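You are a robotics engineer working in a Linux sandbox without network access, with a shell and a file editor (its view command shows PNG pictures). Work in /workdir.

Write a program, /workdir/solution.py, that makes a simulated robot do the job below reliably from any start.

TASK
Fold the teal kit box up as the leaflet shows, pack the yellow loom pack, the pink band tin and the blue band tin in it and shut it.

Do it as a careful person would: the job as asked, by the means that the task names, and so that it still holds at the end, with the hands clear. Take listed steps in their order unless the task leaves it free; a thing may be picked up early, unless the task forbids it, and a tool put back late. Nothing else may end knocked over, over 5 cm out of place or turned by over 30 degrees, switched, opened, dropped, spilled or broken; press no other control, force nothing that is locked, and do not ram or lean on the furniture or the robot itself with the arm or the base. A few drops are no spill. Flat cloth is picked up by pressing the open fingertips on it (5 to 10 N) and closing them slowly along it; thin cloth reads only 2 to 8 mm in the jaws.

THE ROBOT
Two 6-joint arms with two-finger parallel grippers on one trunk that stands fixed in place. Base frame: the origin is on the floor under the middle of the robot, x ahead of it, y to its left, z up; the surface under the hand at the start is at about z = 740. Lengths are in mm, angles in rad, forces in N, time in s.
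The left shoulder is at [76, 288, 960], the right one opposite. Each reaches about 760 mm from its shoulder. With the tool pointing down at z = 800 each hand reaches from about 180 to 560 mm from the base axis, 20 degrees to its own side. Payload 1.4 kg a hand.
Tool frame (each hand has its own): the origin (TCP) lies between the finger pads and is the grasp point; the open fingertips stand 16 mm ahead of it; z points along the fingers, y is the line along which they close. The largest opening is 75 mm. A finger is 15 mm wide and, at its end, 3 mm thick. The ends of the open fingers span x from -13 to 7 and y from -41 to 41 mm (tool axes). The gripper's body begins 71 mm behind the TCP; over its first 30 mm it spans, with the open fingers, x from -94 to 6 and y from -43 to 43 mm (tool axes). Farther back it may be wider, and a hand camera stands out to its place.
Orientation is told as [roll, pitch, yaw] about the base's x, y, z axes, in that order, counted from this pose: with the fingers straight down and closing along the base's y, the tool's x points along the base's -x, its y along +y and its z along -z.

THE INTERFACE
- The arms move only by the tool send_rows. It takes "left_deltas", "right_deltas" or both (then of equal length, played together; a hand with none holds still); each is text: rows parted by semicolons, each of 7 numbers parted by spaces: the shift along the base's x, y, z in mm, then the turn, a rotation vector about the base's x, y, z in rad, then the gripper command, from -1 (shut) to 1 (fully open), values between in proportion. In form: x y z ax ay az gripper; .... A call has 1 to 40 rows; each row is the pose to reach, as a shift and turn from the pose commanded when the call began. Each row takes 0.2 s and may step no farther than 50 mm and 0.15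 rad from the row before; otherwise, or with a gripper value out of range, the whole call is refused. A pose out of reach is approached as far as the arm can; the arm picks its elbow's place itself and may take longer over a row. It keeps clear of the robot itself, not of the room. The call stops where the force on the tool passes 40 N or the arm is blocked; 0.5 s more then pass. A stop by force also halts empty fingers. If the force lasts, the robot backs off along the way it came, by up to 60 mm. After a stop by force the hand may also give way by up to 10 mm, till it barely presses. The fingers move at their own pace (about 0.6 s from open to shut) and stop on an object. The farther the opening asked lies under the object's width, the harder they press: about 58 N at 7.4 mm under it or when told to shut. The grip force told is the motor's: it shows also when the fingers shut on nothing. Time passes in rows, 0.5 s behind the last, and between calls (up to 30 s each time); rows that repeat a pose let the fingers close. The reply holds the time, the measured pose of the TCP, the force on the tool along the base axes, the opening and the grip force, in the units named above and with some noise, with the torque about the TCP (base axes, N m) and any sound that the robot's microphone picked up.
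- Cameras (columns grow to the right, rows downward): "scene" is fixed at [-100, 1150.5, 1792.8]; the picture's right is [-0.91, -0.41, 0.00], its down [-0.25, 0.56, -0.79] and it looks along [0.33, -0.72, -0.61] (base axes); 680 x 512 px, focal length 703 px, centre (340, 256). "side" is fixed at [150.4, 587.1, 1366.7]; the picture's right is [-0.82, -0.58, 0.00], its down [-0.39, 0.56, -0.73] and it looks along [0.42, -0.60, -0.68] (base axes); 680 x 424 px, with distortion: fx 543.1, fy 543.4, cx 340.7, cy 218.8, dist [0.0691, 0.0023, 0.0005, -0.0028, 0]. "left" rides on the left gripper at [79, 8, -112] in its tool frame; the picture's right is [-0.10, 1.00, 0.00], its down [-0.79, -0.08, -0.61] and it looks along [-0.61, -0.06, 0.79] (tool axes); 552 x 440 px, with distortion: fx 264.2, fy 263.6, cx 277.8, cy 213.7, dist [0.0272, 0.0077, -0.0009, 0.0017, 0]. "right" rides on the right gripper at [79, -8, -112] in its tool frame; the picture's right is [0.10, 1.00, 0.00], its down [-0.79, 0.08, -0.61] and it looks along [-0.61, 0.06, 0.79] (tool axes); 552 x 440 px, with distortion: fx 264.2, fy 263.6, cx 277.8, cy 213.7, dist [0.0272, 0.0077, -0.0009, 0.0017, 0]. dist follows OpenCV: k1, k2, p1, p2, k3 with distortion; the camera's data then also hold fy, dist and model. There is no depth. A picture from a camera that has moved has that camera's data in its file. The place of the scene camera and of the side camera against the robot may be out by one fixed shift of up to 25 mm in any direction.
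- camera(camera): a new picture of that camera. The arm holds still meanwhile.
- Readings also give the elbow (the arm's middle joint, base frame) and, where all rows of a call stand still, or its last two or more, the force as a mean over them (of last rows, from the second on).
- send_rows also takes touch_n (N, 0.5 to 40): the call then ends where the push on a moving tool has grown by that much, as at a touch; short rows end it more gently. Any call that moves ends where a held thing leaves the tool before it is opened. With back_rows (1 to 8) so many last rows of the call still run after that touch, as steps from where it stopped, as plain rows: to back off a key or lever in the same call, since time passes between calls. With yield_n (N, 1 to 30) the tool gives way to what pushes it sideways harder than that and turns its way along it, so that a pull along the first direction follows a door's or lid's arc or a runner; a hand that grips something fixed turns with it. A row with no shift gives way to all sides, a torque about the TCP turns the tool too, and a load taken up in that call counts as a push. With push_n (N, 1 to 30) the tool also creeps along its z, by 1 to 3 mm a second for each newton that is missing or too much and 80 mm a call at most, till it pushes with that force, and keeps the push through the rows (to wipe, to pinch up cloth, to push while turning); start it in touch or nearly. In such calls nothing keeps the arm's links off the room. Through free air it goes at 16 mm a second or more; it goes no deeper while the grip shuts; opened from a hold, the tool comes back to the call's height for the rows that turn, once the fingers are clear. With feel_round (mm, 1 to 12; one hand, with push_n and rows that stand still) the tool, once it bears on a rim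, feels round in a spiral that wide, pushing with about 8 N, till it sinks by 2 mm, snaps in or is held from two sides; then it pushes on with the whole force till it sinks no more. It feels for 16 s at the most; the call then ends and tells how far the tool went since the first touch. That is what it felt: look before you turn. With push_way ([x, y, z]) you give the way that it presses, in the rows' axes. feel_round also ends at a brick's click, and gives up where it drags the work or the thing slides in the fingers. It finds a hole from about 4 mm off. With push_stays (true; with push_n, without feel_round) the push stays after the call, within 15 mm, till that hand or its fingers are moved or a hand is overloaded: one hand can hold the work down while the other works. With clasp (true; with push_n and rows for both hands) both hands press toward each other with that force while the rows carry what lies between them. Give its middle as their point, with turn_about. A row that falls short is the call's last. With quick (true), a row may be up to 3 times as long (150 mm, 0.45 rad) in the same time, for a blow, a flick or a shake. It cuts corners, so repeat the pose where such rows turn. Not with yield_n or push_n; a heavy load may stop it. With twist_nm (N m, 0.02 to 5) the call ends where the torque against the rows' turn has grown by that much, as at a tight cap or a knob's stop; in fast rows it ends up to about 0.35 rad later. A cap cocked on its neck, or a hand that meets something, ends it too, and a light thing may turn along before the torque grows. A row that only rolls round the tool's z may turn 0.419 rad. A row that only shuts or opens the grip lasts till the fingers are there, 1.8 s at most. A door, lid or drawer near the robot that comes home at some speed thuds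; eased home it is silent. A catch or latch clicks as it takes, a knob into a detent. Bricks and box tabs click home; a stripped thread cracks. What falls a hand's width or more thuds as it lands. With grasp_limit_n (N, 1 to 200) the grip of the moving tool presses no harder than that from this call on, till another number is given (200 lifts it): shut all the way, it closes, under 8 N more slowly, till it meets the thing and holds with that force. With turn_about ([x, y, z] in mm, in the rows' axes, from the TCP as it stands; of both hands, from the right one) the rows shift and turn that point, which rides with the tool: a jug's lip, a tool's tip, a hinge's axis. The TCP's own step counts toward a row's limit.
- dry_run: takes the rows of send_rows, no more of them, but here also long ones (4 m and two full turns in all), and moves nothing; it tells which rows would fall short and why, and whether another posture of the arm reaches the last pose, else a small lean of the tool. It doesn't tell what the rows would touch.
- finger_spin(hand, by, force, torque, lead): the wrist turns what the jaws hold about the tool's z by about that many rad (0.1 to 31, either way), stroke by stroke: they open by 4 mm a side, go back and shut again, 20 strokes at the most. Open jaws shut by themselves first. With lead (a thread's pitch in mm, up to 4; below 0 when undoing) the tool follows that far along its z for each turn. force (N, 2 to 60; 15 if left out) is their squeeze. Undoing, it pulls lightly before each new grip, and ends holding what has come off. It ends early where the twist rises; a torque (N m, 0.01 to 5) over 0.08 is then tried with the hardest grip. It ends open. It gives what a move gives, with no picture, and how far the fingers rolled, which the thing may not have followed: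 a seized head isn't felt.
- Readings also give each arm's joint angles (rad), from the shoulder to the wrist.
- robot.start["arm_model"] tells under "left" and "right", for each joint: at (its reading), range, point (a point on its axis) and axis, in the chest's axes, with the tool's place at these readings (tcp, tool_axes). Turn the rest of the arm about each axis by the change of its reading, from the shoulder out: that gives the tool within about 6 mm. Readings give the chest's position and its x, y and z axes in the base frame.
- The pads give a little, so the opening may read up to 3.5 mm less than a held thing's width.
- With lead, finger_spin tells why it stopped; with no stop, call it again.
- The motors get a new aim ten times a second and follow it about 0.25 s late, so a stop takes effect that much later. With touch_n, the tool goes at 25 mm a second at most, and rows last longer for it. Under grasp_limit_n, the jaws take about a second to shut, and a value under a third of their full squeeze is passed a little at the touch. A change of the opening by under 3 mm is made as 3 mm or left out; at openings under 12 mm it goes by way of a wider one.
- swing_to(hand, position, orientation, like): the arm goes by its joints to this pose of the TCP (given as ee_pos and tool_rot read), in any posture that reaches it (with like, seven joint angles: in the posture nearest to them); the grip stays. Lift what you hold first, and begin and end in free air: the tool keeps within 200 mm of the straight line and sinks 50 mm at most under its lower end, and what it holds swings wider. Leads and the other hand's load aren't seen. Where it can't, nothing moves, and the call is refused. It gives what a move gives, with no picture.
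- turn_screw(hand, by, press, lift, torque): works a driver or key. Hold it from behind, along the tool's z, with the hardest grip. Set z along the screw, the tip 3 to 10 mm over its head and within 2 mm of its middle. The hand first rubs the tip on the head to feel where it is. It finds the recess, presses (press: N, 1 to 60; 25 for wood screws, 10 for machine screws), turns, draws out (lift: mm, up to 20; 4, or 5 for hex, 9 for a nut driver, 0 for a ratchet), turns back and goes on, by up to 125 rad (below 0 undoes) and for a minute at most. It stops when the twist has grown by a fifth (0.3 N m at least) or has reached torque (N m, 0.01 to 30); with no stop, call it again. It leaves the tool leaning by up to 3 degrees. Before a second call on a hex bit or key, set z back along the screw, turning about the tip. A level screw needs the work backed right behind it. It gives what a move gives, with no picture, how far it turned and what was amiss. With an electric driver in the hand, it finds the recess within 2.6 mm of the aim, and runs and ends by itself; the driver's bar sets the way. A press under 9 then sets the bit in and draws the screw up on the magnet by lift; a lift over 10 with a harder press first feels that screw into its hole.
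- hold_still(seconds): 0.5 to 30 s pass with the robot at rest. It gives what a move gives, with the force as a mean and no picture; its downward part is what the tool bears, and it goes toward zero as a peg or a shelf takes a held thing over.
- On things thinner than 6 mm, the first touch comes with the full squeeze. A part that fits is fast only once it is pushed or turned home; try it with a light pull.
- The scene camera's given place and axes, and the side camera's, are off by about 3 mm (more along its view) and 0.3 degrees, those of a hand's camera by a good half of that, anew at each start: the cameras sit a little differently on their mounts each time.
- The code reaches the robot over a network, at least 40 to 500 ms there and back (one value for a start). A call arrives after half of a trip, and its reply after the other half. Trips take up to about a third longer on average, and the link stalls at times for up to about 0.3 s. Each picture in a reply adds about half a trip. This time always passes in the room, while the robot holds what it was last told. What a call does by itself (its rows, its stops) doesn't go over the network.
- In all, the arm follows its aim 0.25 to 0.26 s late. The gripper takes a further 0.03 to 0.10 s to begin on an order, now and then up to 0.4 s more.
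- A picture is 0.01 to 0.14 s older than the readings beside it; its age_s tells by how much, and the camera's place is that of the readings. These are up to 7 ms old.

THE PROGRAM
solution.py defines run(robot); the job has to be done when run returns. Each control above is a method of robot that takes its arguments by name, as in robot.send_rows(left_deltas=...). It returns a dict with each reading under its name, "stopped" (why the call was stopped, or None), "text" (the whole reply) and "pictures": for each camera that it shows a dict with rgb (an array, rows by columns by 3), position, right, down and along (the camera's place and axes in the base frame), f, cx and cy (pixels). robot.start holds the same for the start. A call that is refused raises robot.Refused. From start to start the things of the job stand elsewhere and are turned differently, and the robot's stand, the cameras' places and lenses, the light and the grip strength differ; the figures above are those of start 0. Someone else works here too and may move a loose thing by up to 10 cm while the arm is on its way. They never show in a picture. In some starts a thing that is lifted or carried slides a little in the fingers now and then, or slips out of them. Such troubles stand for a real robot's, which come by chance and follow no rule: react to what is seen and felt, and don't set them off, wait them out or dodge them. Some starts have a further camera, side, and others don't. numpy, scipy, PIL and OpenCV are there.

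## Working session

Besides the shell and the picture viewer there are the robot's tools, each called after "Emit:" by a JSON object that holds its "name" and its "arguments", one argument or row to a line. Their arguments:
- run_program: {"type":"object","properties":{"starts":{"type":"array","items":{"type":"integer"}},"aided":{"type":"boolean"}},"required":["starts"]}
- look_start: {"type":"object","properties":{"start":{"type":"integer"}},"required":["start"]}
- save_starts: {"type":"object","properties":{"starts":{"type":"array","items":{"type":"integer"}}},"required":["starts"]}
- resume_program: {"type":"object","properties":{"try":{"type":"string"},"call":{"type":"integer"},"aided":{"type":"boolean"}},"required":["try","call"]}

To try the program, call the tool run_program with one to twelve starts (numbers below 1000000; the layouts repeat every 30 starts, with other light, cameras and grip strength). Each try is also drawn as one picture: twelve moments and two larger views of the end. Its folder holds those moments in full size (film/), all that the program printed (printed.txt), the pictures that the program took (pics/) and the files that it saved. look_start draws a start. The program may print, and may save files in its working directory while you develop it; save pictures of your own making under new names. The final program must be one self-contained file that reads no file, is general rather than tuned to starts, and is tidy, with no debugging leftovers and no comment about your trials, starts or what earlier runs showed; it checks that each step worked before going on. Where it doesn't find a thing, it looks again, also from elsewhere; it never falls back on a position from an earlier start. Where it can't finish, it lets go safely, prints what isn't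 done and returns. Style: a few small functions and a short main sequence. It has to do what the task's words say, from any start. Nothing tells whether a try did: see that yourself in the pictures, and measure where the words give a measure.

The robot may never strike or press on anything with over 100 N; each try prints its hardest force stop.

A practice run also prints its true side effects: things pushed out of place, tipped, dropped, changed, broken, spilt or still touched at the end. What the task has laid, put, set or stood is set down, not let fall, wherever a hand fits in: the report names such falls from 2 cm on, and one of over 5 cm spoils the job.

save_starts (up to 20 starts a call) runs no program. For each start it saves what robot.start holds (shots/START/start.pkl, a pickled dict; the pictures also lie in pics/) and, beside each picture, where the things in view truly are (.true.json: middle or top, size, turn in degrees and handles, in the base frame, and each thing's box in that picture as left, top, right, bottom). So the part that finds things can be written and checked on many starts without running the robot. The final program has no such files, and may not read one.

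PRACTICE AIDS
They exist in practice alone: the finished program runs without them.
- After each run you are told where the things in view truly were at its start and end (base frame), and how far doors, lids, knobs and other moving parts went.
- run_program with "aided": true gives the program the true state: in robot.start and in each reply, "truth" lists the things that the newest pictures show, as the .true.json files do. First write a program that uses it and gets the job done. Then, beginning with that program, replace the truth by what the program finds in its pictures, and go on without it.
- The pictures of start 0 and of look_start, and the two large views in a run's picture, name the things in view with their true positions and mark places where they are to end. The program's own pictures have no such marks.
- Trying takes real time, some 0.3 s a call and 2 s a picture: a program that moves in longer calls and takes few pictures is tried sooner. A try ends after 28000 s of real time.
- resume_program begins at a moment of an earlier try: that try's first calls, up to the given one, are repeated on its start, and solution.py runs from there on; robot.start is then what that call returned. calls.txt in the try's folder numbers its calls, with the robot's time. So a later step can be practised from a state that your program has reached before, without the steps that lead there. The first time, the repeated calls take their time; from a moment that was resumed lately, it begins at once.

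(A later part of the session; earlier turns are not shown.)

Emit:
{"name": "run_program", "arguments": {
  "starts": [330,331,332,333,334,335,336,337,338,339,340,351],
  "aided": true
}}

```text
start 330: the program ran to its end; ended at 814 s after 637 calls; force stops 0; side effects: none; picture: runs/151_start330/film.png
truly, at the start (base frame, mm): teal kit box middle [397.0, 58.0, 741.0], turned -69.0 degrees; yellow loom pack middle [430.0, -267.0, 759.0], turned -157.0 degrees; teal kit box inside top [401.0, 59.0, 742.0], turned -69.0 degrees; pink band tin middle [371.0, -130.0, 759.0], turned -157.0 degrees; blue band tin middle [401.0, -199.0, 759.0], turned -157.0 degrees; party goods board middle [401.0, -198.0, 745.0], turned -157.0 degrees; teal kit box right front ear middle [365.0, -67.0, 741.0], turned to -0.1 degrees (shut 90.0, open 0.0); teal kit box front wall middle [326.0, 31.0, 741.0], turned to 0.0 degrees (shut 90.0, open 0.0); teal kit box left front ear middle [290.0, 129.0, 741.0], turned to 0.0 degrees (shut 90.0, open 0.0); teal kit box right inner wall middle [456.0, -96.0, 741.0], turned to -0.0 degrees (shut 90.0, open 0.0); teal kit box right wall top middle [446.0, -71.0, 741.0], turned to -0.0 degrees (shut 90.0, open 0.0); teal kit box left outer wall middle [357.0, 161.0, 741.0], turned to -0.0 degrees (shut 90.0, open 0.0); teal kit box right outer wall middle [437.0, -46.0, 741.0], turned to -0.1 degrees (shut 90.0, open 0.0); teal kit box left wall top middle [347.0, 187.0, 741.0], turned to 0.0 degrees (shut 90.0, open 0.0); teal kit box left inner wall middle [338.0, 212.0, 741.0], turned to 0.0 degrees (shut 90.0, open 0.0); teal kit box back wall middle [468.0, 85.0, 741.0], turned to -0.1 degrees (shut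 90.0, open 0.0)
truly, at the end (base frame, mm): teal kit box middle [399.0, 60.0, 741.0], turned -93.0 degrees; yellow loom pack middle [399.0, 58.0, 752.0], turned 178.0 degrees; teal kit box inside top [403.0, 60.0, 742.0], turned -93.0 degrees; pink band tin middle [398.0, 107.0, 751.0], turned -52.0 degrees; blue band tin middle [397.0, 13.0, 751.0], turned -39.0 degrees; party goods board middle [398.0, -198.0, 744.0], turned -155.0 degrees; teal kit box right wall top middle [394.0, -24.0, 791.0], turned to 92.0 degrees (shut 90.0, open 0.0); teal kit box left wall top middle [403.0, 144.0, 791.0], turned to 95.1 degrees (shut 90.0, open 0.0); teal kit box left front ear middle [374.0, 145.0, 765.0], turned to 89.4 degrees (shut 90.0, open 0.0); teal kit box right front ear middle [365.0, -22.0, 765.0], turned to 89.4 degrees (shut 90.0, open 0.0); teal kit box right outer wall middle [394.0, -26.0, 766.0], turned to 89.5 degrees (shut 90.0, open 0.0); teal kit box left outer wall middle [404.0, 146.0, 766.0], turned to 89.5 degrees (shut 90.0, open 0.0); teal kit box right inner wall middle [394.0, -21.0, 767.0], turned to 87.2 degrees (shut 90.0, open 0.0); teal kit box right lid wing middle [394.0, -17.0, 771.0], turned to 91.9 degrees (shut 90.0, open 0.0); teal kit box left lid wing middle [402.0, 137.0, 771.0], turned to 90.6 degrees (shut 90.0, open 0.0); teal kit box left inner wall middle [403.0, 141.0, 766.0], turned to 84.0 degrees (shut 90.0, open 0.0)
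truly, parts that move: teal kit box right front ear turns from 90 (shut) to 0 (open) degrees: -0.1 at the start, -0.1 to 172 on the way, 89.4 at the end; teal kit box front wall turns from 90 (shut) to 0 (open) degrees: 0 at the start, 0 to 90.4 on the way, 89.2 at the end; teal kit box left front ear turns from 90 (shut) to 0 (open) degrees: 0 at the start, 0 to 172 on the way, 89.4 at the end; teal kit box right inner wall turns from 90 (shut) to 0 (open) degrees: -0 at the start, -0 to 103.5 on the way, 87.2 at the end; teal kit box right wall top turns from 90 (shut) to 0 (open) degrees: -0 at the start, -0.3 to 100.3 on the way, 92 at the end; teal kit box left outer wall turns from 90 (shut) to 0 (open) degrees: -0 at the start, -0.1 to 90.5 on the way, 89.5 at the end; teal kit box right outer wall turns from 90 (shut) to 0 (open) degrees: -0.1 at the start, -0.1 to 90.5 on the way, 89.5 at the end; teal kit box left wall top turns from 90 (shut) to 0 (open) degrees: 0 at the start, -0.3 to 100.6 on the way, 95.1 at the end
finished

start 331: the program ran to its end; ended at 862 s after 592 calls; force stops 0; side effects: none; picture: runs/151_start331/film.png
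truly, at the start (base frame, mm): teal kit box middle [444.0, 160.0, 741.0], turned -109.0 degrees; yellow loom pack middle [568.0, -208.0, 758.0], turned -97.0 degrees; teal kit box inside top [448.0, 158.0, 742.0], turned -109.0 degrees; pink band tin middle [419.0, -190.0, 757.0], turned -97.0 degrees; blue band tin middle [494.0, -199.0, 757.0], turned -97.0 degrees; teal kit box right front ear middle [340.0, 83.0, 741.0], turned to -0.0 degrees (shut 90.0, open 0.0); teal kit box front wall middle [372.0, 184.0, 741.0], turned to 0.0 degrees (shut 90.0, open 0.0); teal kit box right outer wall middle [409.0, 54.0, 741.0], turned to -0.0 degrees (shut 90.0, open 0.0); teal kit box right wall top middle [400.0, 29.0, 741.0], turned to -0.0 degrees (shut 90.0, open 0.0); teal kit box right inner wall middle [392.0, 3.0, 741.0], turned to -0.0 degrees (shut 90.0, open 0.0); party goods board middle [494.0, -199.0, 744.0], turned -97.0 degrees; teal kit box left front ear middle [407.0, 283.0, 741.0], turned to -0.0 degrees (shut 90.0, open 0.0); teal kit box right back ear middle [481.0, 36.0, 741.0], turned to 0.0 degrees (shut 90.0, open 0.0); teal kit box back wall middle [516.0, 135.0, 741.0], turned to -0.0 degrees (shut 90.0, open 0.0); teal kit box left outer wall middle [479.0, 265.0, 741.0], turned to -0.0 degrees (shut 90.0, open 0.0); teal kit box left wall top middle [488.0, 291.0, 741.0], turned to -0.0 degrees (shut 90.0, open 0.0)
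truly, at the end (base frame, mm): teal kit box middle [403.0, 64.0, 741.0], turned -94.0 degrees; yellow loom pack middle [401.0, 65.0, 752.0], turned 177.0 degrees; teal kit box inside top [407.0, 64.0, 742.0], turned -94.0 degrees; pink band tin middle [404.0, 112.0, 751.0], turned 22.0 degrees; blue band tin middle [400.0, 20.0, 751.0], turned 21.0 degrees; teal kit box right wall top middle [397.0, -20.0, 791.0], turned to 90.4 degrees (shut 90.0, open 0.0); teal kit box left wall top middle [409.0, 147.0, 791.0], turned to 95.1 degrees (shut 90.0, open 0.0); teal kit box left front ear middle [380.0, 149.0, 765.0], turned to 89.4 degrees (shut 90.0, open 0.0); teal kit box right front ear middle [368.0, -17.0, 765.0], turned to 89.4 degrees (shut 90.0, open 0.0); teal kit box right outer wall middle [397.0, -22.0, 766.0], turned to 89.5 degrees (shut 90.0, open 0.0); teal kit box left outer wall middle [409.0, 150.0, 766.0], turned to 89.5 degrees (shut 90.0, open 0.0); teal kit box right inner wall middle [398.0, -17.0, 767.0], turned to 88.8 degrees (shut 90.0, open 0.0); party goods board middle [494.0, -199.0, 744.0], turned -97.0 degrees; teal kit box right lid wing middle [397.0, -12.0, 771.0], turned to 94.5 degrees (shut 90.0, open 0.0); teal kit box left inner wall middle [409.0, 145.0, 766.0], turned to 84.1 degrees (shut 90.0, open 0.0); teal kit box left lid wing middle [408.0, 139.0, 771.0], turned to 96.3 degrees (shut 90.0, open 0.0)
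truly, parts that move: teal kit box right front ear turns from 90 (shut) to 0 (open) degrees: -0 at the start, -0 to 172 on the way, 89.4 at the end; teal kit box front wall turns from 90 (shut) to 0 (open) degrees: 0 at the start, 0 to 92.7 on the way, 89.4 at the end; teal kit box right outer wall turns from 90 (shut) to 0 (open) degrees: -0 at the start, -0 to 90.5 on the way, 89.5 at the end; teal kit box right wall top turns from 90 (shut) to 0 (open) degrees: -0 at the start, -0.3 to 100.2 on the way, 90.4 at the end; teal kit box right inner wall turns from 90 (shut) to 0 (open) degrees: -0 at the start, -0 to 105.2 on the way, 88.8 at the end; teal kit box left front ear turns from 90 (shut) to 0 (open) degrees: -0 at the start, -0.1 to 172 on the way, 89.4 at the end; teal kit box right back ear turns from 90 (shut) to 0 (open) degrees: 0 at the start, -42.6 to 172 on the way, 89.4 at the end; teal kit box back wall turns from 90 (shut) to 0 (open) degrees: -0 at the start, -0 to 157.2 on the way, 90.9 at the end
finished

start 332: the program ran to its end; ended at 746 s after 592 calls; force stops 0; side effects: none; picture: runs/151_start332/film.png
truly, at the start (base frame, mm): teal kit box middle [277.0, 108.0, 741.0], turned -106.0 degrees; yellow loom pack middle [504.0, -254.0, 758.0], turned -99.0 degrees; teal kit box inside top [281.0, 107.0, 742.0], turned -106.0 degrees; pink band tin middle [356.0, -231.0, 757.0], turned -99.0 degrees; blue band tin middle [430.0, -243.0, 757.0], turned -99.0 degrees; teal kit box back wall middle [350.0, 87.0, 741.0], turned to -0.0 degrees (shut 90.0, open 0.0); teal kit box right back ear middle [319.0, -13.0, 741.0], turned to 0.0 degrees (shut 90.0, open 0.0); teal kit box lid middle [422.0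, 66.0, 741.0], turned to -0.0 degrees (shut 90.0, open 0.0); teal kit box right outer wall middle [246.0, 2.0, 741.0], turned to -0.0 degrees (shut 90.0, open 0.0); party goods board middle [430.0, -243.0, 744.0], turned -99.0 degrees; teal kit box right lid wing middle [397.0, -26.0, 741.0], turned to 0.0 degrees (shut 90.0, open 0.0); teal kit box left back ear middle [378.0, 189.0, 741.0], turned to 0.0 degrees (shut 90.0, open 0.0); teal kit box right wall top middle [239.0, -24.0, 741.0], turned to -0.0 degrees (shut 90.0, open 0.0); teal kit box front wall middle [204.0, 130.0, 741.0], turned to 0.0 degrees (shut 90.0, open 0.0); teal kit box left outer wall middle [308.0, 215.0, 741.0], turned to -0.0 degrees (shut 90.0, open 0.0); teal kit box left lid wing middle [450.0, 158.0, 741.0], turned to 0.0 degrees (shut 90.0, open 0.0)
truly, at the end (base frame, mm): teal kit box middle [400.0, 58.0, 741.0], turned -93.0 degrees; yellow loom pack middle [395.0, 55.0, 752.0], turned -2.0 degrees; teal kit box inside top [404.0, 58.0, 742.0], turned -93.0 degrees; pink band tin middle [399.0, 102.0, 751.0], turned 20.0 degrees; blue band tin middle [401.0, 9.0, 751.0], turned 18.0 degrees; party goods board middle [430.0, -243.0, 744.0], turned -99.0 degrees; teal kit box right wall top middle [396.0, -25.0, 791.0], turned to 92.7 degrees (shut 90.0, open 0.0); teal kit box left wall top middle [405.0, 142.0, 791.0], turned to 95.3 degrees (shut 90.0, open 0.0); teal kit box right front ear middle [367.0, -24.0, 765.0], turned to 89.4 degrees (shut 90.0, open 0.0); teal kit box left front ear middle [376.0, 143.0, 765.0], turned to 89.4 degrees (shut 90.0, open 0.0); teal kit box right outer wall middle [396.0, -27.0, 766.0], turned to 89.5 degrees (shut 90.0, open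 0.0); teal kit box right lid wing middle [395.0, -19.0, 771.0], turned to 90.8 degrees (shut 90.0, open 0.0); teal kit box right inner wall middle [396.0, -22.0, 766.0], turned to 86.4 degrees (shut 90.0, open 0.0); teal kit box left outer wall middle [405.0, 144.0, 766.0], turned to 89.5 degrees (shut 90.0, open 0.0); teal kit box left lid wing middle [404.0, 136.0, 771.0], turned to 90.7 degrees (shut 90.0, open 0.0); teal kit box left inner wall middle [405.0, 139.0, 766.0], turned to 83.9 degrees (shut 90.0, open 0.0)
truly, parts that move: teal kit box back wall turns from 90 (shut) to 0 (open) degrees: -0 at the start, -0 to 155.7 on the way, 91.2 at the end; teal kit box right back ear turns from 90 (shut) to 0 (open) degrees: 0 at the start, -35.5 to 170.6 on the way, 89.5 at the end; teal kit box lid turns from 90 (shut) to 0 (open) degrees: -0 at the start, -84.3 to 91.2 on the way, 91.1 at the end; teal kit box right outer wall turns from 90 (shut) to 0 (open) degrees: -0 at the start, -0 to 90.5 on the way, 89.5 at the end; teal kit box right lid wing turns from 90 (shut) to 0 (open) degrees: 0 at the start, -0.5 to 172 on the way, 90.8 at the end; teal kit box left back ear turns from 90 (shut) to 0 (open) degrees: 0 at the start, -35.4 to 162.5 on the way, 89.4 at the end; teal kit box right wall top turns from 90 (shut) to 0 (open) degrees: -0 at the start, -0.4 to 100 on the way, 92.7 at the end; teal kit box front wall turns from 90 (shut) to 0 (open) degrees: 0 at the start, 0 to 93.6 on the way, 89.3 at the end
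finished

start 333: the program ran to its end; ended at 864 s after 602 calls; force stops 0; side effects: none; picture: runs/151_start333/film.png
truly, at the start (base frame, mm): teal kit box middle [405.0, -4.0, 741.0], turned -71.0 degrees; yellow loom pack middle [502.0, -392.0, 758.0], turned -152.0 degrees; teal kit box inside top [409.0, -3.0, 742.0], turned -71.0 degrees; pink band tin middle [431.0, -260.0, 757.0], turned -152.0 degrees; blue band tin middle [466.0, -326.0, 757.0], turned -152.0 degrees; teal kit box left front ear middle [300.0, 72.0, 741.0], turned to -0.0 degrees (shut 90.0, open 0.0); teal kit box front wall middle [333.0, -28.0, 741.0], turned to 0.0 degrees (shut 90.0, open 0.0); teal kit box left outer wall middle [369.0, 101.0, 741.0], turned to -0.0 degrees (shut 90.0, open 0.0); party goods board middle [466.0, -326.0, 744.0], turned -152.0 degrees; teal kit box left wall top middle [360.0, 127.0, 741.0], turned to -0.0 degrees (shut 90.0, open 0.0); teal kit box left inner wall middle [352.0, 152.0, 741.0], turned to -0.0 degrees (shut 90.0, open 0.0); teal kit box right front ear middle [368.0, -127.0, 741.0], turned to -0.0 degrees (shut 90.0, open 0.0); teal kit box left back ear middle [441.0, 120.0, 741.0], turned to 0.0 degrees (shut 90.0, open 0.0); teal kit box back wall middle [477.0, 21.0, 741.0], turned to -0.0 degrees (shut 90.0, open 0.0); teal kit box right outer wall middle [440.0, -109.0, 741.0], turned to -0.0 degrees (shut 90.0, open 0.0); teal kit box right wall top middle [449.0, -135.0, 741.0], turned to -0.0 degrees (shut 90.0, open 0.0)
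truly, at the end (base frame, mm): teal kit box middle [401.0, 55.0, 741.0], turned -93.0 degrees; yellow loom pack middle [398.0, 54.0, 752.0], turned 178.0 degrees; teal kit box inside top [405.0, 55.0, 742.0], turned -93.0 degrees; pink band tin middle [396.0, 100.0, 751.0], turned -14.0 degrees; blue band tin middle [395.0, 12.0, 751.0], turned -18.0 degrees; teal kit box right wall top middle [396.0, -28.0, 791.0], turned to 91.1 degrees (shut 90.0, open 0.0); teal kit box left wall top middle [405.0, 139.0, 791.0], turned to 95.0 degrees (shut 90.0, open 0.0); teal kit box left front ear middle [376.0, 141.0, 765.0], turned to 89.4 degrees (shut 90.0, open 0.0); teal kit box right front ear middle [367.0, -26.0, 765.0], turned to 89.4 degrees (shut 90.0, open 0.0); teal kit box right outer wall middle [396.0, -30.0, 766.0], turned to 89.5 degrees (shut 90.0, open 0.0); teal kit box left outer wall middle [406.0, 141.0, 766.0], turned to 89.5 degrees (shut 90.0, open 0.0); teal kit box right inner wall middle [396.0, -25.0, 767.0], turned to 88.1 degrees (shut 90.0, open 0.0); teal kit box left inner wall middle [405.0, 136.0, 766.0], turned to 84.1 degrees (shut 90.0, open 0.0); teal kit box left lid wing middle [404.0, 132.0, 771.0], turned to 94.2 degrees (shut 90.0, open 0.0); teal kit box right lid wing middle [395.0, -20.0, 771.0], turned to 94.6 degrees (shut 90.0, open 0.0); teal kit box right back ear middle [424.0, -30.0, 764.0], turned to 89.5 degrees (shut 90.0, open 0.0)
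truly, parts that move: teal kit box left front ear turns from 90 (shut) to 0 (open) degrees: -0 at the start, -0 to 172 on the way, 89.4 at the end; teal kit box front wall turns from 90 (shut) to 0 (open) degrees: 0 at the start, 0 to 91.4 on the way, 89.2 at the end; teal kit box left outer wall turns from 90 (shut) to 0 (open) degrees: -0 at the start, -0 to 90.5 on the way, 89.5 at the end; teal kit box left wall top turns from 90 (shut) to 0 (open) degrees: -0 at the start, -0.2 to 100.4 on the way, 95 at the end; teal kit box left inner wall turns from 90 (shut) to 0 (open) degrees: -0 at the start, -0 to 102.4 on the way, 84.1 at the end; teal kit box right front ear turns from 90 (shut) to 0 (open) degrees: -0 at the start, -0 to 172 on the way, 89.4 at the end; teal kit box left back ear turns from 90 (shut) to 0 (open) degrees: 0 at the start, -40.6 to 172 on the way, 89.4 at the end; teal kit box back wall turns from 90 (shut) to 0 (open) degrees: -0 at the start, -0 to 156.4 on the way, 91.3 at the end
finished

start 334: the program ran to its end; ended at 1025 s after 618 calls; force stops 0; side effects: none; picture: runs/151_start334/film.png
truly, at the start (base frame, mm): teal kit box middle [405.0, 92.0, 741.0], turned -60.0 degrees; yellow loom pack middle [477.0, -282.0, 759.0], turned 165.0 degrees; teal kit box inside top [409.0, 94.0, 742.0], turned -60.0 degrees; pink band tin middle [515.0, -137.0, 759.0], turned 165.0 degrees; blue band tin middle [496.0, -210.0, 758.0], turned 165.0 degrees; teal kit box front wall middle [340.0, 55.0, 741.0], turned to 0.0 degrees (shut 90.0, open 0.0); teal kit box left front ear middle [288.0, 147.0, 741.0], turned to 0.0 degrees (shut 90.0, open 0.0); teal kit box left outer wall middle [350.0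, 188.0, 741.0], turned to -0.0 degrees (shut 90.0, open 0.0); teal kit box left wall top middle [336.0, 212.0, 741.0], turned to -0.0 degrees (shut 90.0, open 0.0); teal kit box left inner wall middle [323.0, 235.0, 741.0], turned to -0.0 degrees (shut 90.0, open 0.0); teal kit box right front ear middle [394.0, -36.0, 741.0], turned to 0.0 degrees (shut 90.0, open 0.0); teal kit box back wall middle [471.0, 130.0, 741.0], turned to -0.1 degrees (shut 90.0, open 0.0); teal kit box left back ear middle [417.0, 221.0, 741.0], turned to -0.0 degrees (shut 90.0, open 0.0); party goods board middle [496.0, -210.0, 745.0], turned 165.0 degrees; teal kit box right outer wall middle [461.0, -4.0, 741.0], turned to 0.0 degrees (shut 90.0, open 0.0); teal kit box right wall top middle [474.0, -28.0, 741.0], turned to -0.1 degrees (shut 90.0, open 0.0)
truly, at the end (base frame, mm): teal kit box middle [395.0, 59.0, 741.0], turned -92.0 degrees; yellow loom pack middle [394.0, 59.0, 752.0], turned 179.0 degrees; teal kit box inside top [399.0, 59.0, 742.0], turned -92.0 degrees; pink band tin middle [395.0, 106.0, 751.0], turned -89.0 degrees; blue band tin middle [395.0, 12.0, 751.0], turned -75.0 degrees; teal kit box right wall top middle [391.0, -25.0, 791.0], turned to 92.8 degrees (shut 90.0, open 0.0); teal kit box left wall top middle [398.0, 143.0, 791.0], turned to 94.7 degrees (shut 90.0, open 0.0); teal kit box left front ear middle [369.0, 144.0, 765.0], turned to 89.4 degrees (shut 90.0, open 0.0); teal kit box right front ear middle [362.0, -23.0, 765.0], turned to 89.4 degrees (shut 90.0, open 0.0); teal kit box right outer wall middle [391.0, -27.0, 766.0], turned to 89.5 degrees (shut 90.0, open 0.0); teal kit box left outer wall middle [398.0, 145.0, 766.0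], turned to 89.5 degrees (shut 90.0, open 0.0); teal kit box right inner wall middle [392.0, -22.0, 766.0], turned to 86.4 degrees (shut 90.0, open 0.0); teal kit box right lid wing middle [391.0, -17.0, 771.0], turned to 94.2 degrees (shut 90.0, open 0.0); teal kit box left inner wall middle [398.0, 140.0, 766.0], turned to 84.4 degrees (shut 90.0, open 0.0); teal kit box left lid wing middle [397.0, 135.0, 771.0], turned to 95.7 degrees (shut 90.0, open 0.0); party goods board middle [495.0, -210.0, 744.0], turned 165.0 degrees
truly, parts that move: teal kit box front wall turns from 90 (shut) to 0 (open) degrees: 0 at the start, 0 to 90.7 on the way, 89.2 at the end; teal kit box left front ear turns from 90 (shut) to 0 (open) degrees: 0 at the start, 0 to 172 on the way, 89.4 at the end; teal kit box left outer wall turns from 90 (shut) to 0 (open) degrees: -0 at the start, -0 to 90.5 on the way, 89.5 at the end; teal kit box left wall top turns from 90 (shut) to 0 (open) degrees: -0 at the start, -0.3 to 100.5 on the way, 94.7 at the end; teal kit box left inner wall turns from 90 (shut) to 0 (open) degrees: -0 at the start, -0 to 104 on the way, 84.4 at the end; teal kit box right front ear turns from 90 (shut) to 0 (open) degrees: 0 at the start, 0 to 172 on the way, 89.4 at the end; teal kit box back wall turns from 90 (shut) to 0 (open) degrees: -0.1 at the start, -0.2 to 159.3 on the way, 91.3 at the end; teal kit box left back ear turns from 90 (shut) to 0 (open) degrees: -0 at the start, -51.3 to 166 on the way, 89.4 at the end
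finished

start 335: the program ran to its end; ended at 825 s after 603 calls; force stops 0; side effects: none; picture: runs/151_start335/film.png
truly, at the start (base frame, mm): teal kit box middle [448.0, 177.0, 741.0], turned -78.0 degrees; yellow loom pack middle [628.0, -120.0, 758.0], turned -20.0 degrees; teal kit box inside top [452.0, 178.0, 742.0], turned -78.0 degrees; pink band tin middle [577.0, -261.0, 757.0], turned -20.0 degrees; blue band tin middle [602.0, -190.0, 757.0], turned -20.0 degrees; teal kit box front wall middle [374.0, 162.0, 741.0], turned to 0.0 degrees (shut 90.0, open 0.0); teal kit box right front ear middle [396.0, 59.0, 741.0], turned to -0.0 degrees (shut 90.0, open 0.0); teal kit box right outer wall middle [470.0, 68.0, 741.0], turned to -0.0 degrees (shut 90.0, open 0.0); teal kit box left front ear middle [354.0, 265.0, 741.0], turned to -0.0 degrees (shut 90.0, open 0.0); teal kit box right wall top middle [475.0, 41.0, 741.0], turned to -0.0 degrees (shut 90.0, open 0.0); teal kit box right inner wall middle [481.0, 15.0, 741.0], turned to -0.0 degrees (shut 90.0, open 0.0); teal kit box left outer wall middle [426.0, 286.0, 741.0], turned to -0.0 degrees (shut 90.0, open 0.0); teal kit box back wall middle [522.0, 192.0, 741.0], turned to -0.0 degrees (shut 90.0, open 0.0); teal kit box right back ear middle [542.0, 88.0, 741.0], turned to 0.0 degrees (shut 90.0, open 0.0); teal kit box left wall top middle [420.0, 312.0, 741.0], turned to -0.0 degrees (shut 90.0, open 0.0); teal kit box left inner wall middle [415.0, 339.0, 741.0], turned to -0.0 degrees (shut 90.0, open 0.0)
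truly, at the end (base frame, mm): teal kit box middle [394.0, 58.0, 741.0], turned -93.0 degrees; yellow loom pack middle [387.0, 57.0, 752.0], turned -2.0 degrees; teal kit box inside top [398.0, 58.0, 742.0], turned -93.0 degrees; pink band tin middle [388.0, 105.0, 751.0], turned 99.0 degrees; blue band tin middle [388.0, 11.0, 751.0], turned 67.0 degrees; teal kit box left wall top middle [398.0, 142.0, 791.0], turned to 95.2 degrees (shut 90.0, open 0.0); teal kit box right wall top middle [390.0, -26.0, 791.0], turned to 92.7 degrees (shut 90.0, open 0.0); teal kit box left front ear middle [368.0, 143.0, 765.0], turned to 89.4 degrees (shut 90.0, open 0.0); teal kit box right front ear middle [361.0, -24.0, 765.0], turned to 89.4 degrees (shut 90.0, open 0.0); teal kit box left outer wall middle [398.0, 144.0, 766.0], turned to 89.5 degrees (shut 90.0, open 0.0); teal kit box right outer wall middle [390.0, -28.0, 766.0], turned to 89.5 degrees (shut 90.0, open 0.0); teal kit box left lid wing middle [396.0, 135.0, 771.0], turned to 92.4 degrees (shut 90.0, open 0.0); teal kit box left inner wall middle [398.0, 139.0, 766.0], turned to 84.0 degrees (shut 90.0, open 0.0); teal kit box right inner wall middle [390.0, -23.0, 766.0], turned to 86.5 degrees (shut 90.0, open 0.0); teal kit box right lid wing middle [389.0, -18.0, 771.0], turned to 94.4 degrees (shut 90.0, open 0.0); teal kit box right back ear middle [419.0, -27.0, 764.0], turned to 89.4 degrees (shut 90.0, open 0.0)
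truly, parts that move: teal kit box front wall turns from 90 (shut) to 0 (open) degrees: 0 at the start, 0 to 93.7 on the way, 89.3 at the end; teal kit box right front ear turns from 90 (shut) to 0 (open) degrees: -0 at the start, -0 to 172 on the way, 89.4 at the end; teal kit box right outer wall turns from 90 (shut) to 0 (open) degrees: -0 at the start, -0 to 90.5 on the way, 89.5 at the end; teal kit box left front ear turns from 90 (shut) to 0 (open) degrees: -0 at the start, -0 to 172 on the way, 89.4 at the end; teal kit box right wall top turns from 90 (shut) to 0 (open) degrees: -0 at the start, -0.3 to 100.5 on the way, 92.7 at the end; teal kit box right inner wall turns from 90 (shut) to 0 (open) degrees: -0 at the start, -0 to 103.4 on the way, 86.5 at the end; teal kit box left outer wall turns from 90 (shut) to 0 (open) degrees: -0 at the start, -0 to 90.5 on the way, 89.5 at the end; teal kit box back wall turns from 90 (shut) to 0 (open) degrees: -0 at the start, -0 to 158.7 on the way, 91.2 at the end
finished

start 336: the program ran to its end; ended at 804 s after 633 calls; force stops 0; side effects: none; picture: runs/151_start336/film.png
truly, at the start (base frame, mm): teal kit box middle [297.0, 91.0, 741.0], turned -100.0 degrees; yellow loom pack middle [249.0, -148.0, 760.0], turned 22.0 degrees; teal kit box inside top [301.0, 90.0, 742.0], turned -100.0 degrees; pink band tin middle [305.0, -287.0, 758.0], turned 22.0 degrees; blue band tin middle [277.0, -218.0, 759.0], turned 22.0 degrees; teal kit box right outer wall middle [278.0, -18.0, 741.0], turned to 0.1 degrees (shut 90.0, open 0.0); teal kit box front wall middle [222.0, 104.0, 741.0], turned to -0.0 degrees (shut 90.0, open 0.0); teal kit box right front ear middle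 [206.0, -1.0, 741.0], turned to 0.0 degrees (shut 90.0, open 0.0); party goods board middle [277.0, -217.0, 745.0], turned 22.0 degrees; teal kit box right wall top middle [274.0, -45.0, 741.0], turned to -0.1 degrees (shut 90.0, open 0.0); teal kit box back wall middle [372.0, 78.0, 741.0], turned to 0.0 degrees (shut 90.0, open 0.0); teal kit box right back ear middle [353.0, -25.0, 741.0], turned to 0.0 degrees (shut 90.0, open 0.0); teal kit box right inner wall middle [269.0, -72.0, 741.0], turned to -0.1 degrees (shut 90.0, open 0.0); teal kit box left outer wall middle [316.0, 200.0, 741.0], turned to -0.0 degrees (shut 90.0, open 0.0); teal kit box left front ear middle [241.0, 207.0, 741.0], turned to -0.0 degrees (shut 90.0, open 0.0); teal kit box lid middle [446.0, 66.0, 741.0], turned to -0.0 degrees (shut 90.0, open 0.0)
truly, at the end (base frame, mm): teal kit box middle [398.0, 49.0, 741.0], turned -93.0 degrees; yellow loom pack middle [403.0, 49.0, 752.0], turned -2.0 degrees; teal kit box inside top [402.0, 49.0, 742.0], turned -93.0 degrees; pink band tin middle [400.0, 98.0, 751.0], turned 170.0 degrees; blue band tin middle [396.0, 5.0, 751.0], turned 169.0 degrees; party goods board middle [277.0, -217.0, 744.0], turned 22.0 degrees; teal kit box right wall top middle [393.0, -35.0, 791.0], turned to 91.1 degrees (shut 90.0, open 0.0); teal kit box left wall top middle [403.0, 133.0, 791.0], turned to 94.2 degrees (shut 90.0, open 0.0); teal kit box right front ear middle [363.0, -33.0, 765.0], turned to 89.4 degrees (shut 90.0, open 0.0); teal kit box left front ear middle [373.0, 134.0, 765.0], turned to 89.4 degrees (shut 90.0, open 0.0); teal kit box right outer wall middle [392.0, -37.0, 766.0], turned to 89.5 degrees (shut 90.0, open 0.0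); teal kit box right inner wall middle [393.0, -32.0, 767.0], turned to 88.1 degrees (shut 90.0, open 0.0); teal kit box right lid wing middle [392.0, -27.0, 771.0], turned to 93.6 degrees (shut 90.0, open 0.0); teal kit box left outer wall middle [403.0, 135.0, 766.0], turned to 89.5 degrees (shut 90.0, open 0.0); teal kit box left lid wing middle [401.0, 126.0, 771.0], turned to 92.2 degrees (shut 90.0, open 0.0); teal kit box left inner wall middle [403.0, 130.0, 766.0], turned to 85.0 degrees (shut 90.0, open 0.0)
truly, parts that move: teal kit box right outer wall turns from 90 (shut) to 0 (open) degrees: 0.1 at the start, 0 to 90.5 on the way, 89.5 at the end; teal kit box front wall turns from 90 (shut) to 0 (open) degrees: -0 at the start, -0 to 91.2 on the way, 89.3 at the end; teal kit box right front ear turns from 90 (shut) to 0 (open) degrees: 0 at the start, 0 to 172 on the way, 89.4 at the end; teal kit box right wall top turns from 90 (shut) to 0 (open) degrees: -0.1 at the start, -0.4 to 100.7 on the way, 91.1 at the end; teal kit box back wall turns from 90 (shut) to 0 (open) degrees: 0 at the start, 0 to 159.4 on the way, 91.2 at the end; teal kit box right back ear turns from 90 (shut) to 0 (open) degrees: 0 at the start, -50.3 to 172 on the way, 89.4 at the end; teal kit box right inner wall turns from 90 (shut) to 0 (open) degrees: -0.1 at the start, -0.1 to 106.8 on the way, 88.1 at the end; teal kit box left outer wall turns from 90 (shut) to 0 (open) degrees: -0 at the start, -0 to 90.5 on the way, 89.5 at the end
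finished

start 337: the program ran to its end; ended at 754 s after 587 calls; force stops 0; side effects: none; picture: runs/151_start337/film.png
truly, at the start (base frame, mm): teal kit box middle [294.0, 234.0, 741.0], turned -97.0 degrees; yellow loom pack middle [476.0, -275.0, 758.0], turned -136.0 degrees; teal kit box inside top [298.0, 234.0, 742.0], turned -97.0 degrees; pink band tin middle [373.0, -166.0, 757.0], turned -136.0 degrees; blue band tin middle [424.0, -221.0, 757.0], turned -136.0 degrees; teal kit box right outer wall middle [280.0, 124.0, 741.0], turned to -0.0 degrees (shut 90.0, open 0.0); teal kit box right wall top middle [276.0, 97.0, 741.0], turned to -0.0 degrees (shut 90.0, open 0.0); teal kit box right back ear middle [354.0, 120.0, 741.0], turned to 0.0 degrees (shut 90.0, open 0.0); teal kit box right inner wall middle [273.0, 71.0, 741.0], turned to -0.0 degrees (shut 90.0, open 0.0); party goods board middle [424.0, -221.0, 744.0], turned -136.0 degrees; teal kit box right front ear middle [207.0, 139.0, 741.0], turned to -0.0 degrees (shut 90.0, open 0.0); teal kit box back wall middle [369.0, 225.0, 741.0], turned to -0.0 degrees (shut 90.0, open 0.0); teal kit box right lid wing middle [433.0, 120.0, 741.0], turned to 0.0 degrees (shut 90.0, open 0.0); teal kit box front wall middle [219.0, 244.0, 741.0], turned to 0.0 degrees (shut 90.0, open 0.0); teal kit box lid middle [443.0, 215.0, 741.0], turned to -0.0 degrees (shut 90.0, open 0.0); teal kit box left back ear middle [381.0, 330.0, 741.0], turned to 0.0 degrees (shut 90.0, open 0.0)
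truly, at the end (base frame, mm): teal kit box middle [399.0, 62.0, 741.0], turned -93.0 degrees; yellow loom pack middle [395.0, 63.0, 752.0], turned 178.0 degrees; teal kit box inside top [403.0, 61.0, 742.0], turned -93.0 degrees; pink band tin middle [395.0, 113.0, 751.0], turned -17.0 degrees; blue band tin middle [393.0, 20.0, 751.0], turned -19.0 degrees; party goods board middle [424.0, -221.0, 744.0], turned -136.0 degrees; teal kit box right wall top middle [394.0, -22.0, 791.0], turned to 94.4 degrees (shut 90.0, open 0.0); teal kit box left wall top middle [403.0, 145.0, 791.0], turned to 95.4 degrees (shut 90.0, open 0.0); teal kit box left front ear middle [374.0, 147.0, 765.0], turned to 89.4 degrees (shut 90.0, open 0.0); teal kit box right outer wall middle [394.0, -24.0, 766.0], turned to 89.5 degrees (shut 90.0, open 0.0); teal kit box right inner wall middle [394.0, -19.0, 766.0], turned to 84.8 degrees (shut 90.0, open 0.0); teal kit box left outer wall middle [403.0, 148.0, 766.0], turned to 89.5 degrees (shut 90.0, open 0.0); teal kit box right lid wing middle [394.0, -15.0, 771.0], turned to 93.8 degrees (shut 90.0, open 0.0); teal kit box left inner wall middle [403.0, 142.0, 766.0], turned to 83.7 degrees (shut 90.0, open 0.0); teal kit box left lid wing middle [402.0, 138.0, 771.0], turned to 93.2 degrees (shut 90.0, open 0.0); teal kit box right back ear middle [423.0, -23.0, 764.0], turned to 89.5 degrees (shut 90.0, open 0.0)
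truly, parts that move: teal kit box right outer wall turns from 90 (shut) to 0 (open) degrees: -0 at the start, -0 to 90.5 on the way, 89.5 at the end; teal kit box right wall top turns from 90 (shut) to 0 (open) degrees: -0 at the start, -0.4 to 100.5 on the way, 94.4 at the end; teal kit box right back ear turns from 90 (shut) to 0 (open) degrees: 0 at the start, -61.6 to 172 on the way, 89.5 at the end; teal kit box right inner wall turns from 90 (shut) to 0 (open) degrees: -0 at the start, -0 to 101.8 on the way, 84.8 at the end; teal kit box right front ear turns from 90 (shut) to 0 (open) degrees: -0 at the start, -0 to 172 on the way, 89.4 at the end; teal kit box back wall turns from 90 (shut) to 0 (open) degrees: -0 at the start, -0 to 162.6 on the way, 91.2 at the end; teal kit box right lid wing turns from 90 (shut) to 0 (open) degrees: 0 at the start, -0.4 to 172 on the way, 93.8 at the end; teal kit box front wall turns from 90 (shut) to 0 (open) degrees: 0 at the start, 0 to 91.7 on the way, 89.2 at the end
finished

start 338: the program ran to its end; ended at 933 s after 583 calls; force stops 0; side effects: none; picture: runs/151_start338/film.png
truly, at the start (base frame, mm): teal kit box middle [395.0, 168.0, 741.0], turned -71.0 degrees; yellow loom pack middle [550.0, -297.0, 758.0], turned -121.0 degrees; teal kit box inside top [399.0, 169.0, 742.0], turned -71.0 degrees; pink band tin middle [421.0, -220.0, 757.0], turned -121.0 degrees; blue band tin middle [486.0, -259.0, 757.0], turned -121.0 degrees; teal kit box front wall middle [323.0, 144.0, 741.0], turned to 0.0 degrees (shut 90.0, open 0.0); teal kit box right front ear middle [358.0, 44.0, 741.0], turned to -0.0 degrees (shut 90.0, open 0.0); teal kit box right outer wall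 middle [430.0, 63.0, 741.0], turned to -0.0 degrees (shut 90.0, open 0.0); teal kit box left front ear middle [291.0, 244.0, 741.0], turned to -0.0 degrees (shut 90.0, open 0.0); teal kit box right wall top middle [439.0, 37.0, 741.0], turned to -0.0 degrees (shut 90.0, open 0.0); teal kit box right inner wall middle [447.0, 11.0, 741.0], turned to -0.0 degrees (shut 90.0, open 0.0); teal kit box left outer wall middle [359.0, 273.0, 741.0], turned to -0.0 degrees (shut 90.0, open 0.0); teal kit box back wall middle [467.0, 192.0, 741.0], turned to -0.0 degrees (shut 90.0, open 0.0); teal kit box right back ear middle [499.0, 91.0, 741.0], turned to 0.0 degrees (shut 90.0, open 0.0); teal kit box left wall top middle [351.0, 299.0, 741.0], turned to -0.0 degrees (shut 90.0, open 0.0); teal kit box left back ear middle [432.0, 291.0, 741.0], turned to 0.0 degrees (shut 90.0, open 0.0)
truly, at the end (base frame, mm): teal kit box middle [395.0, 61.0, 741.0], turned -92.0 degrees; yellow loom pack middle [395.0, 61.0, 752.0], turned 180.0 degrees; teal kit box inside top [399.0, 61.0, 742.0], turned -92.0 degrees; pink band tin middle [396.0, 109.0, 751.0], turned -1.0 degrees; blue band tin middle [397.0, 17.0, 751.0], turned -3.0 degrees; teal kit box right wall top middle [392.0, -23.0, 791.0], turned to 93.5 degrees (shut 90.0, open 0.0); teal kit box left wall top middle [398.0, 144.0, 791.0], turned to 95.2 degrees (shut 90.0, open 0.0); teal kit box right front ear middle [363.0, -22.0, 765.0], turned to 89.4 degrees (shut 90.0, open 0.0); teal kit box left front ear middle [369.0, 145.0, 765.0], turned to 89.4 degrees (shut 90.0, open 0.0); teal kit box right outer wall middle [392.0, -25.0, 766.0], turned to 89.5 degrees (shut 90.0, open 0.0); teal kit box right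 inner wall middle [392.0, -20.0, 766.0], turned to 85.6 degrees (shut 90.0, open 0.0); teal kit box right lid wing middle [391.0, -15.0, 771.0], turned to 95.6 degrees (shut 90.0, open 0.0); teal kit box left outer wall middle [398.0, 147.0, 766.0], turned to 89.5 degrees (shut 90.0, open 0.0); party goods board middle [486.0, -258.0, 744.0], turned -121.0 degrees; teal kit box left inner wall middle [398.0, 142.0, 766.0], turned to 83.9 degrees (shut 90.0, open 0.0); teal kit box left lid wing middle [397.0, 137.0, 771.0], turned to 95.2 degrees (shut 90.0, open 0.0)
truly, parts that move: teal kit box front wall turns from 90 (shut) to 0 (open) degrees: 0 at the start, 0 to 93.5 on the way, 89.3 at the end; teal kit box right front ear turns from 90 (shut) to 0 (open) degrees: -0 at the start, -0 to 172 on the way, 89.4 at the end; teal kit box right outer wall turns from 90 (shut) to 0 (open) degrees: -0 at the start, -0 to 90.5 on the way, 89.5 at the end; teal kit box left front ear turns from 90 (shut) to 0 (open) degrees: -0 at the start, -0 to 172 on the way, 89.4 at the end; teal kit box right wall top turns from 90 (shut) to 0 (open) degrees: -0 at the start, -0.4 to 101.7 on the way, 93.5 at the end; teal kit box right inner wall turns from 90 (shut) to 0 (open) degrees: -0 at the start, -0 to 102.9 on the way, 85.6 at the end; teal kit box left outer wall turns from 90 (shut) to 0 (open) degrees: -0 at the start, -0 to 90.5 on the way, 89.5 at the end; teal kit box back wall turns from 90 (shut) to 0 (open) degrees: -0 at the start, -0 to 157.8 on the way, 91.2 at the end
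finished

start 339: the program ran to its end; ended at 946 s after 666 calls; force stops 0; side effects: none; picture: runs/151_start339/film.png
truly, at the start (base frame, mm): teal kit box middle [286.0, 107.0, 741.0], turned -75.0 degrees; yellow loom pack middle [292.0, -330.0, 758.0], turned 171.0 degrees; teal kit box inside top [290.0, 108.0, 742.0], turned -75.0 degrees; pink band tin middle [316.0, -181.0, 757.0], turned 171.0 degrees; blue band tin middle [304.0, -256.0, 757.0], turned 171.0 degrees; teal kit box front wall middle [213.0, 88.0, 741.0], turned to 0.0 degrees (shut 90.0, open 0.0); teal kit box right outer wall middle [315.0, 0.0, 741.0], turned to -0.0 degrees (shut 90.0, open 0.0); teal kit box right front ear middle [242.0, -14.0, 741.0], turned to -0.0 degrees (shut 90.0, open 0.0); teal kit box right wall top middle [322.0, -26.0, 741.0], turned to -0.0 degrees (shut 90.0, open 0.0); party goods board middle [304.0, -256.0, 744.0], turned 171.0 degrees; teal kit box back wall middle [360.0, 127.0, 741.0], turned to -0.0 degrees (shut 90.0, open 0.0); teal kit box right back ear middle [386.0, 25.0, 741.0], turned to 0.0 degrees (shut 90.0, open 0.0); teal kit box right inner wall middle [329.0, -52.0, 741.0], turned to -0.0 degrees (shut 90.0, open 0.0); teal kit box left front ear middle [187.0, 190.0, 741.0], turned to -0.0 degrees (shut 90.0, open 0.0); teal kit box left outer wall middle [257.0, 214.0, 741.0], turned to -0.0 degrees (shut 90.0, open 0.0); teal kit box left back ear middle [331.0, 228.0, 741.0], turned to 0.0 degrees (shut 90.0, open 0.0)
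truly, at the end (base frame, mm): teal kit box middle [394.0, 61.0, 741.0], turned -93.0 degrees; yellow loom pack middle [393.0, 63.0, 752.0], turned 178.0 degrees; teal kit box inside top [398.0, 61.0, 742.0], turned -93.0 degrees; pink band tin middle [395.0, 105.0, 751.0], turned -56.0 degrees; blue band tin middle [393.0, 15.0, 751.0], turned -72.0 degrees; party goods board middle [304.0, -256.0, 744.0], turned 171.0 degrees; teal kit box right wall top middle [390.0, -22.0, 791.0], turned to 92.9 degrees (shut 90.0, open 0.0); teal kit box left wall top middle [399.0, 145.0, 791.0], turned to 95.3 degrees (shut 90.0, open 0.0); teal kit box right front ear middle [360.0, -21.0, 765.0], turned to 89.4 degrees (shut 90.0, open 0.0); teal kit box left front ear middle [370.0, 146.0, 765.0], turned to 89.4 degrees (shut 90.0, open 0.0); teal kit box right outer wall middle [389.0, -25.0, 766.0], turned to 89.5 degrees (shut 90.0, open 0.0); teal kit box right inner wall middle [390.0, -20.0, 766.0], turned to 86.3 degrees (shut 90.0, open 0.0); teal kit box right lid wing middle [389.0, -15.0, 771.0], turned to 93.0 degrees (shut 90.0, open 0.0); teal kit box left outer wall middle [400.0, 147.0, 766.0], turned to 89.5 degrees (shut 90.0, open 0.0); teal kit box left lid wing middle [398.0, 138.0, 771.0], turned to 92.2 degrees (shut 90.0, open 0.0); teal kit box left inner wall middle [399.0, 142.0, 766.0], turned to 83.8 degrees (shut 90.0, open 0.0)
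truly, parts that move: teal kit box front wall turns from 90 (shut) to 0 (open) degrees: 0 at the start, 0 to 91.2 on the way, 89.4 at the end; teal kit box right outer wall turns from 90 (shut) to 0 (open) degrees: -0 at the start, -0 to 90.5 on the way, 89.5 at the end; teal kit box right front ear turns from 90 (shut) to 0 (open) degrees: -0 at the start, -0 to 172 on the way, 89.4 at the end; teal kit box right wall top turns from 90 (shut) to 0 (open) degrees: -0 at the start, -0.3 to 100.4 on the way, 92.9 at the end; teal kit box back wall turns from 90 (shut) to 0 (open) degrees: -0 at the start, -0 to 160 on the way, 91.1 at the end; teal kit box right back ear turns from 90 (shut) to 0 (open) degrees: 0 at the start, -52 to 172 on the way, 89.4 at the end; teal kit box right inner wall turns from 90 (shut) to 0 (open) degrees: -0 at the start, -0 to 104.1 on the way, 86.3 at the end; teal kit box left front ear turns from 90 (shut) to 0 (open) degrees: -0 at the start, -0 to 172 on the way, 89.4 at the end
finished
Trying to fold the lid's left wing: the fold stands at 7 degrees
at fold_wing:79 check:10

start 340: the program ran to its end; ended at 754 s after 607 calls; force stops 0; side effects: none; picture: runs/151_start340/film.png
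truly, at the start (base frame, mm): teal kit box middle [277.0, 181.0, 741.0], turned -93.0 degrees; yellow loom pack middle [457.0, -241.0, 758.0], turned -119.0 degrees; teal kit box inside top [281.0, 181.0, 742.0], turned -93.0 degrees; pink band tin middle [325.0, -169.0, 757.0], turned -119.0 degrees; blue band tin middle [391.0, -205.0, 757.0], turned -119.0 degrees; teal kit box right outer wall middle [271.0, 70.0, 741.0], turned to -0.0 degrees (shut 90.0, open 0.0); teal kit box right back ear middle [346.0, 72.0, 741.0], turned to 0.0 degrees (shut 90.0, open 0.0); teal kit box back wall middle [353.0, 178.0, 741.0], turned to -0.0 degrees (shut 90.0, open 0.0); teal kit box right wall top middle [270.0, 43.0, 741.0], turned to -0.0 degrees (shut 90.0, open 0.0); party goods board middle [391.0, -205.0, 744.0], turned -119.0 degrees; teal kit box right inner wall middle [269.0, 17.0, 741.0], turned to -0.0 degrees (shut 90.0, open 0.0); teal kit box right front ear middle [197.0, 80.0, 741.0], turned to -0.0 degrees (shut 90.0, open 0.0); teal kit box front wall middle [201.0, 185.0, 741.0], turned to 0.0 degrees (shut 90.0, open 0.0); teal kit box right lid wing middle [425.0, 78.0, 741.0], turned to 0.0 degrees (shut 90.0, open 0.0); teal kit box lid middle [428.0, 174.0, 741.0], turned to -0.0 degrees (shut 90.0, open 0.0); teal kit box left back ear middle [356.0, 283.0, 741.0], turned to 0.0 degrees (shut 90.0, open 0.0)
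truly, at the end (base frame, mm): teal kit box middle [403.0, 57.0, 741.0], turned -93.0 degrees; yellow loom pack middle [397.0, 58.0, 752.0], turned 178.0 degrees; teal kit box inside top [407.0, 57.0, 742.0], turned -93.0 degrees; pink band tin middle [398.0, 109.0, 751.0], turned 14.0 degrees; blue band tin middle [399.0, 13.0, 751.0], turned -2.0 degrees; party goods board middle [391.0, -205.0, 744.0], turned -119.0 degrees; teal kit box right wall top middle [398.0, -26.0, 791.0], turned to 90.7 degrees (shut 90.0, open 0.0); teal kit box left wall top middle [408.0, 141.0, 791.0], turned to 95.2 degrees (shut 90.0, open 0.0); teal kit box left front ear middle [378.0, 143.0, 765.0], turned to 89.4 degrees (shut 90.0, open 0.0); teal kit box right front ear middle [368.0, -24.0, 765.0], turned to 89.4 degrees (shut 90.0, open 0.0); teal kit box right outer wall middle [398.0, -29.0, 766.0], turned to 89.5 degrees (shut 90.0, open 0.0); teal kit box left outer wall middle [408.0, 143.0, 766.0], turned to 89.5 degrees (shut 90.0, open 0.0); teal kit box right inner wall middle [398.0, -23.0, 767.0], turned to 88.5 degrees (shut 90.0, open 0.0); teal kit box right lid wing middle [397.0, -19.0, 771.0], turned to 93.6 degrees (shut 90.0, open 0.0); teal kit box left inner wall middle [407.0, 138.0, 766.0], turned to 83.9 degrees (shut 90.0, open 0.0); teal kit box left lid wing middle [406.0, 134.0, 771.0], turned to 93.7 degrees (shut 90.0, open 0.0)
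truly, parts that move: teal kit box right outer wall turns from 90 (shut) to 0 (open) degrees: -0 at the start, -0 to 90.5 on the way, 89.5 at the end; teal kit box right back ear turns from 90 (shut) to 0 (open) degrees: 0 at the start, -42.9 to 167.5 on the way, 89.4 at the end; teal kit box back wall turns from 90 (shut) to 0 (open) degrees: -0 at the start, -0 to 157.2 on the way, 91.1 at the end; teal kit box right wall top turns from 90 (shut) to 0 (open) degrees: -0 at the start, -0.3 to 100.3 on the way, 90.7 at the end; teal kit box right inner wall turns from 90 (shut) to 0 (open) degrees: -0 at the start, -0 to 106.3 on the way, 88.5 at the end; teal kit box right front ear turns from 90 (shut) to 0 (open) degrees: -0 at the start, -0 to 172 on the way, 89.4 at the end; teal kit box front wall turns from 90 (shut) to 0 (open) degrees: 0 at the start, 0 to 93.4 on the way, 89.3 at the end; teal kit box right lid wing turns from 90 (shut) to 0 (open) degrees: 0 at the start, -0.5 to 172 on the way, 93.6 at the end
finished

start 351: the program ran to its end; ended at 819 s after 575 calls; force stops 0; side effects: none; picture: runs/151_start351/film.png
truly, at the start (base frame, mm): teal kit box middle [343.0, 282.0, 741.0], turned -101.0 degrees; yellow loom pack middle [436.0, -39.0, 758.0], turned -41.0 degrees; teal kit box inside top [347.0, 281.0, 742.0], turned -101.0 degrees; pink band tin middle [338.0, -153.0, 757.0], turned -41.0 degrees; blue band tin middle [387.0, -96.0, 757.0], turned -41.0 degrees; teal kit box front wall middle [269.0, 296.0, 741.0], turned to 0.0 degrees (shut 90.0, open 0.0); teal kit box right outer wall middle [322.0, 173.0, 741.0], turned to -0.0 degrees (shut 90.0, open 0.0); teal kit box right front ear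 middle [250.0, 193.0, 741.0], turned to -0.0 degrees (shut 90.0, open 0.0); teal kit box right wall top middle [316.0, 146.0, 741.0], turned to -0.0 degrees (shut 90.0, open 0.0); teal kit box back wall middle [418.0, 267.0, 741.0], turned to -0.0 degrees (shut 90.0, open 0.0); teal kit box right back ear middle [396.0, 164.0, 741.0], turned to 0.0 degrees (shut 90.0, open 0.0); teal kit box right inner wall middle [311.0, 120.0, 741.0], turned to -0.0 degrees (shut 90.0, open 0.0); teal kit box left outer wall middle [365.0, 390.0, 741.0], turned to -0.0 degrees (shut 90.0, open 0.0); teal kit box left front ear middle [291.0, 399.0, 741.0], turned to -0.0 degrees (shut 90.0, open 0.0); teal kit box left back ear middle [437.0, 370.0, 741.0], turned to 0.0 degrees (shut 90.0, open 0.0); teal kit box lid middle [491.0, 252.0, 741.0], turned to -0.0 degrees (shut 90.0, open 0.0)
truly, at the end (base frame, mm): teal kit box middle [396.0, 124.0, 741.0], turned -92.0 degrees; yellow loom pack middle [391.0, 122.0, 752.0], turned 0.0 degrees; teal kit box inside top [400.0, 124.0, 742.0], turned -92.0 degrees; pink band tin middle [395.0, 167.0, 751.0], turned 64.0 degrees; blue band tin middle [399.0, 74.0, 751.0], turned 63.0 degrees; party goods board middle [387.0, -101.0, 744.0], turned -41.0 degrees; teal kit box right wall top middle [394.0, 40.0, 791.0], turned to 89.8 degrees (shut 90.0, open 0.0); teal kit box left wall top middle [399.0, 208.0, 791.0], turned to 95.0 degrees (shut 90.0, open 0.0); teal kit box left front ear middle [369.0, 209.0, 765.0], turned to 89.4 degrees (shut 90.0, open 0.0); teal kit box right front ear middle [365.0, 41.0, 765.0], turned to 89.4 degrees (shut 90.0, open 0.0); teal kit box right outer wall middle [394.0, 38.0, 766.0],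 turned to 89.5 degrees (shut 90.0, open 0.0); teal kit box left outer wall middle [399.0, 210.0, 766.0], turned to 89.5 degrees (shut 90.0, open 0.0); teal kit box right inner wall middle [394.0, 43.0, 767.0], turned to 89.4 degrees (shut 90.0, open 0.0); teal kit box right lid wing middle [393.0, 48.0, 771.0], turned to 94.7 degrees (shut 90.0, open 0.0); teal kit box left inner wall middle [398.0, 205.0, 766.0], turned to 84.1 degrees (shut 90.0, open 0.0); teal kit box left lid wing middle [398.0, 200.0, 771.0], turned to 93.8 degrees (shut 90.0, open 0.0)
truly, parts that move: teal kit box front wall turns from 90 (shut) to 0 (open) degrees: 0 at the start, 0 to 91.3 on the way, 89.4 at the end; teal kit box right outer wall turns from 90 (shut) to 0 (open) degrees: -0 at the start, -0.1 to 90.6 on the way, 89.5 at the end; teal kit box right front ear turns from 90 (shut) to 0 (open) degrees: -0 at the start, -0 to 172 on the way, 89.4 at the end; teal kit box right wall top turns from 90 (shut) to 0 (open) degrees: -0 at the start, -0.3 to 90.6 on the way, 89.8 at the end; teal kit box back wall turns from 90 (shut) to 0 (open) degrees: -0 at the start, -0 to 157.6 on the way, 91.1 at the end; teal kit box right back ear turns from 90 (shut) to 0 (open) degrees: 0 at the start, -42 to 172 on the way, 89.4 at the end; teal kit box right inner wall turns from 90 (shut) to 0 (open) degrees: -0 at the start, -0 to 104.1 on the way, 89.4 at the end; teal kit box left outer wall turns from 90 (shut) to 0 (open) degrees: -0 at the start, -0 to 90.5 on the way, 89.5 at the end
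finished
```

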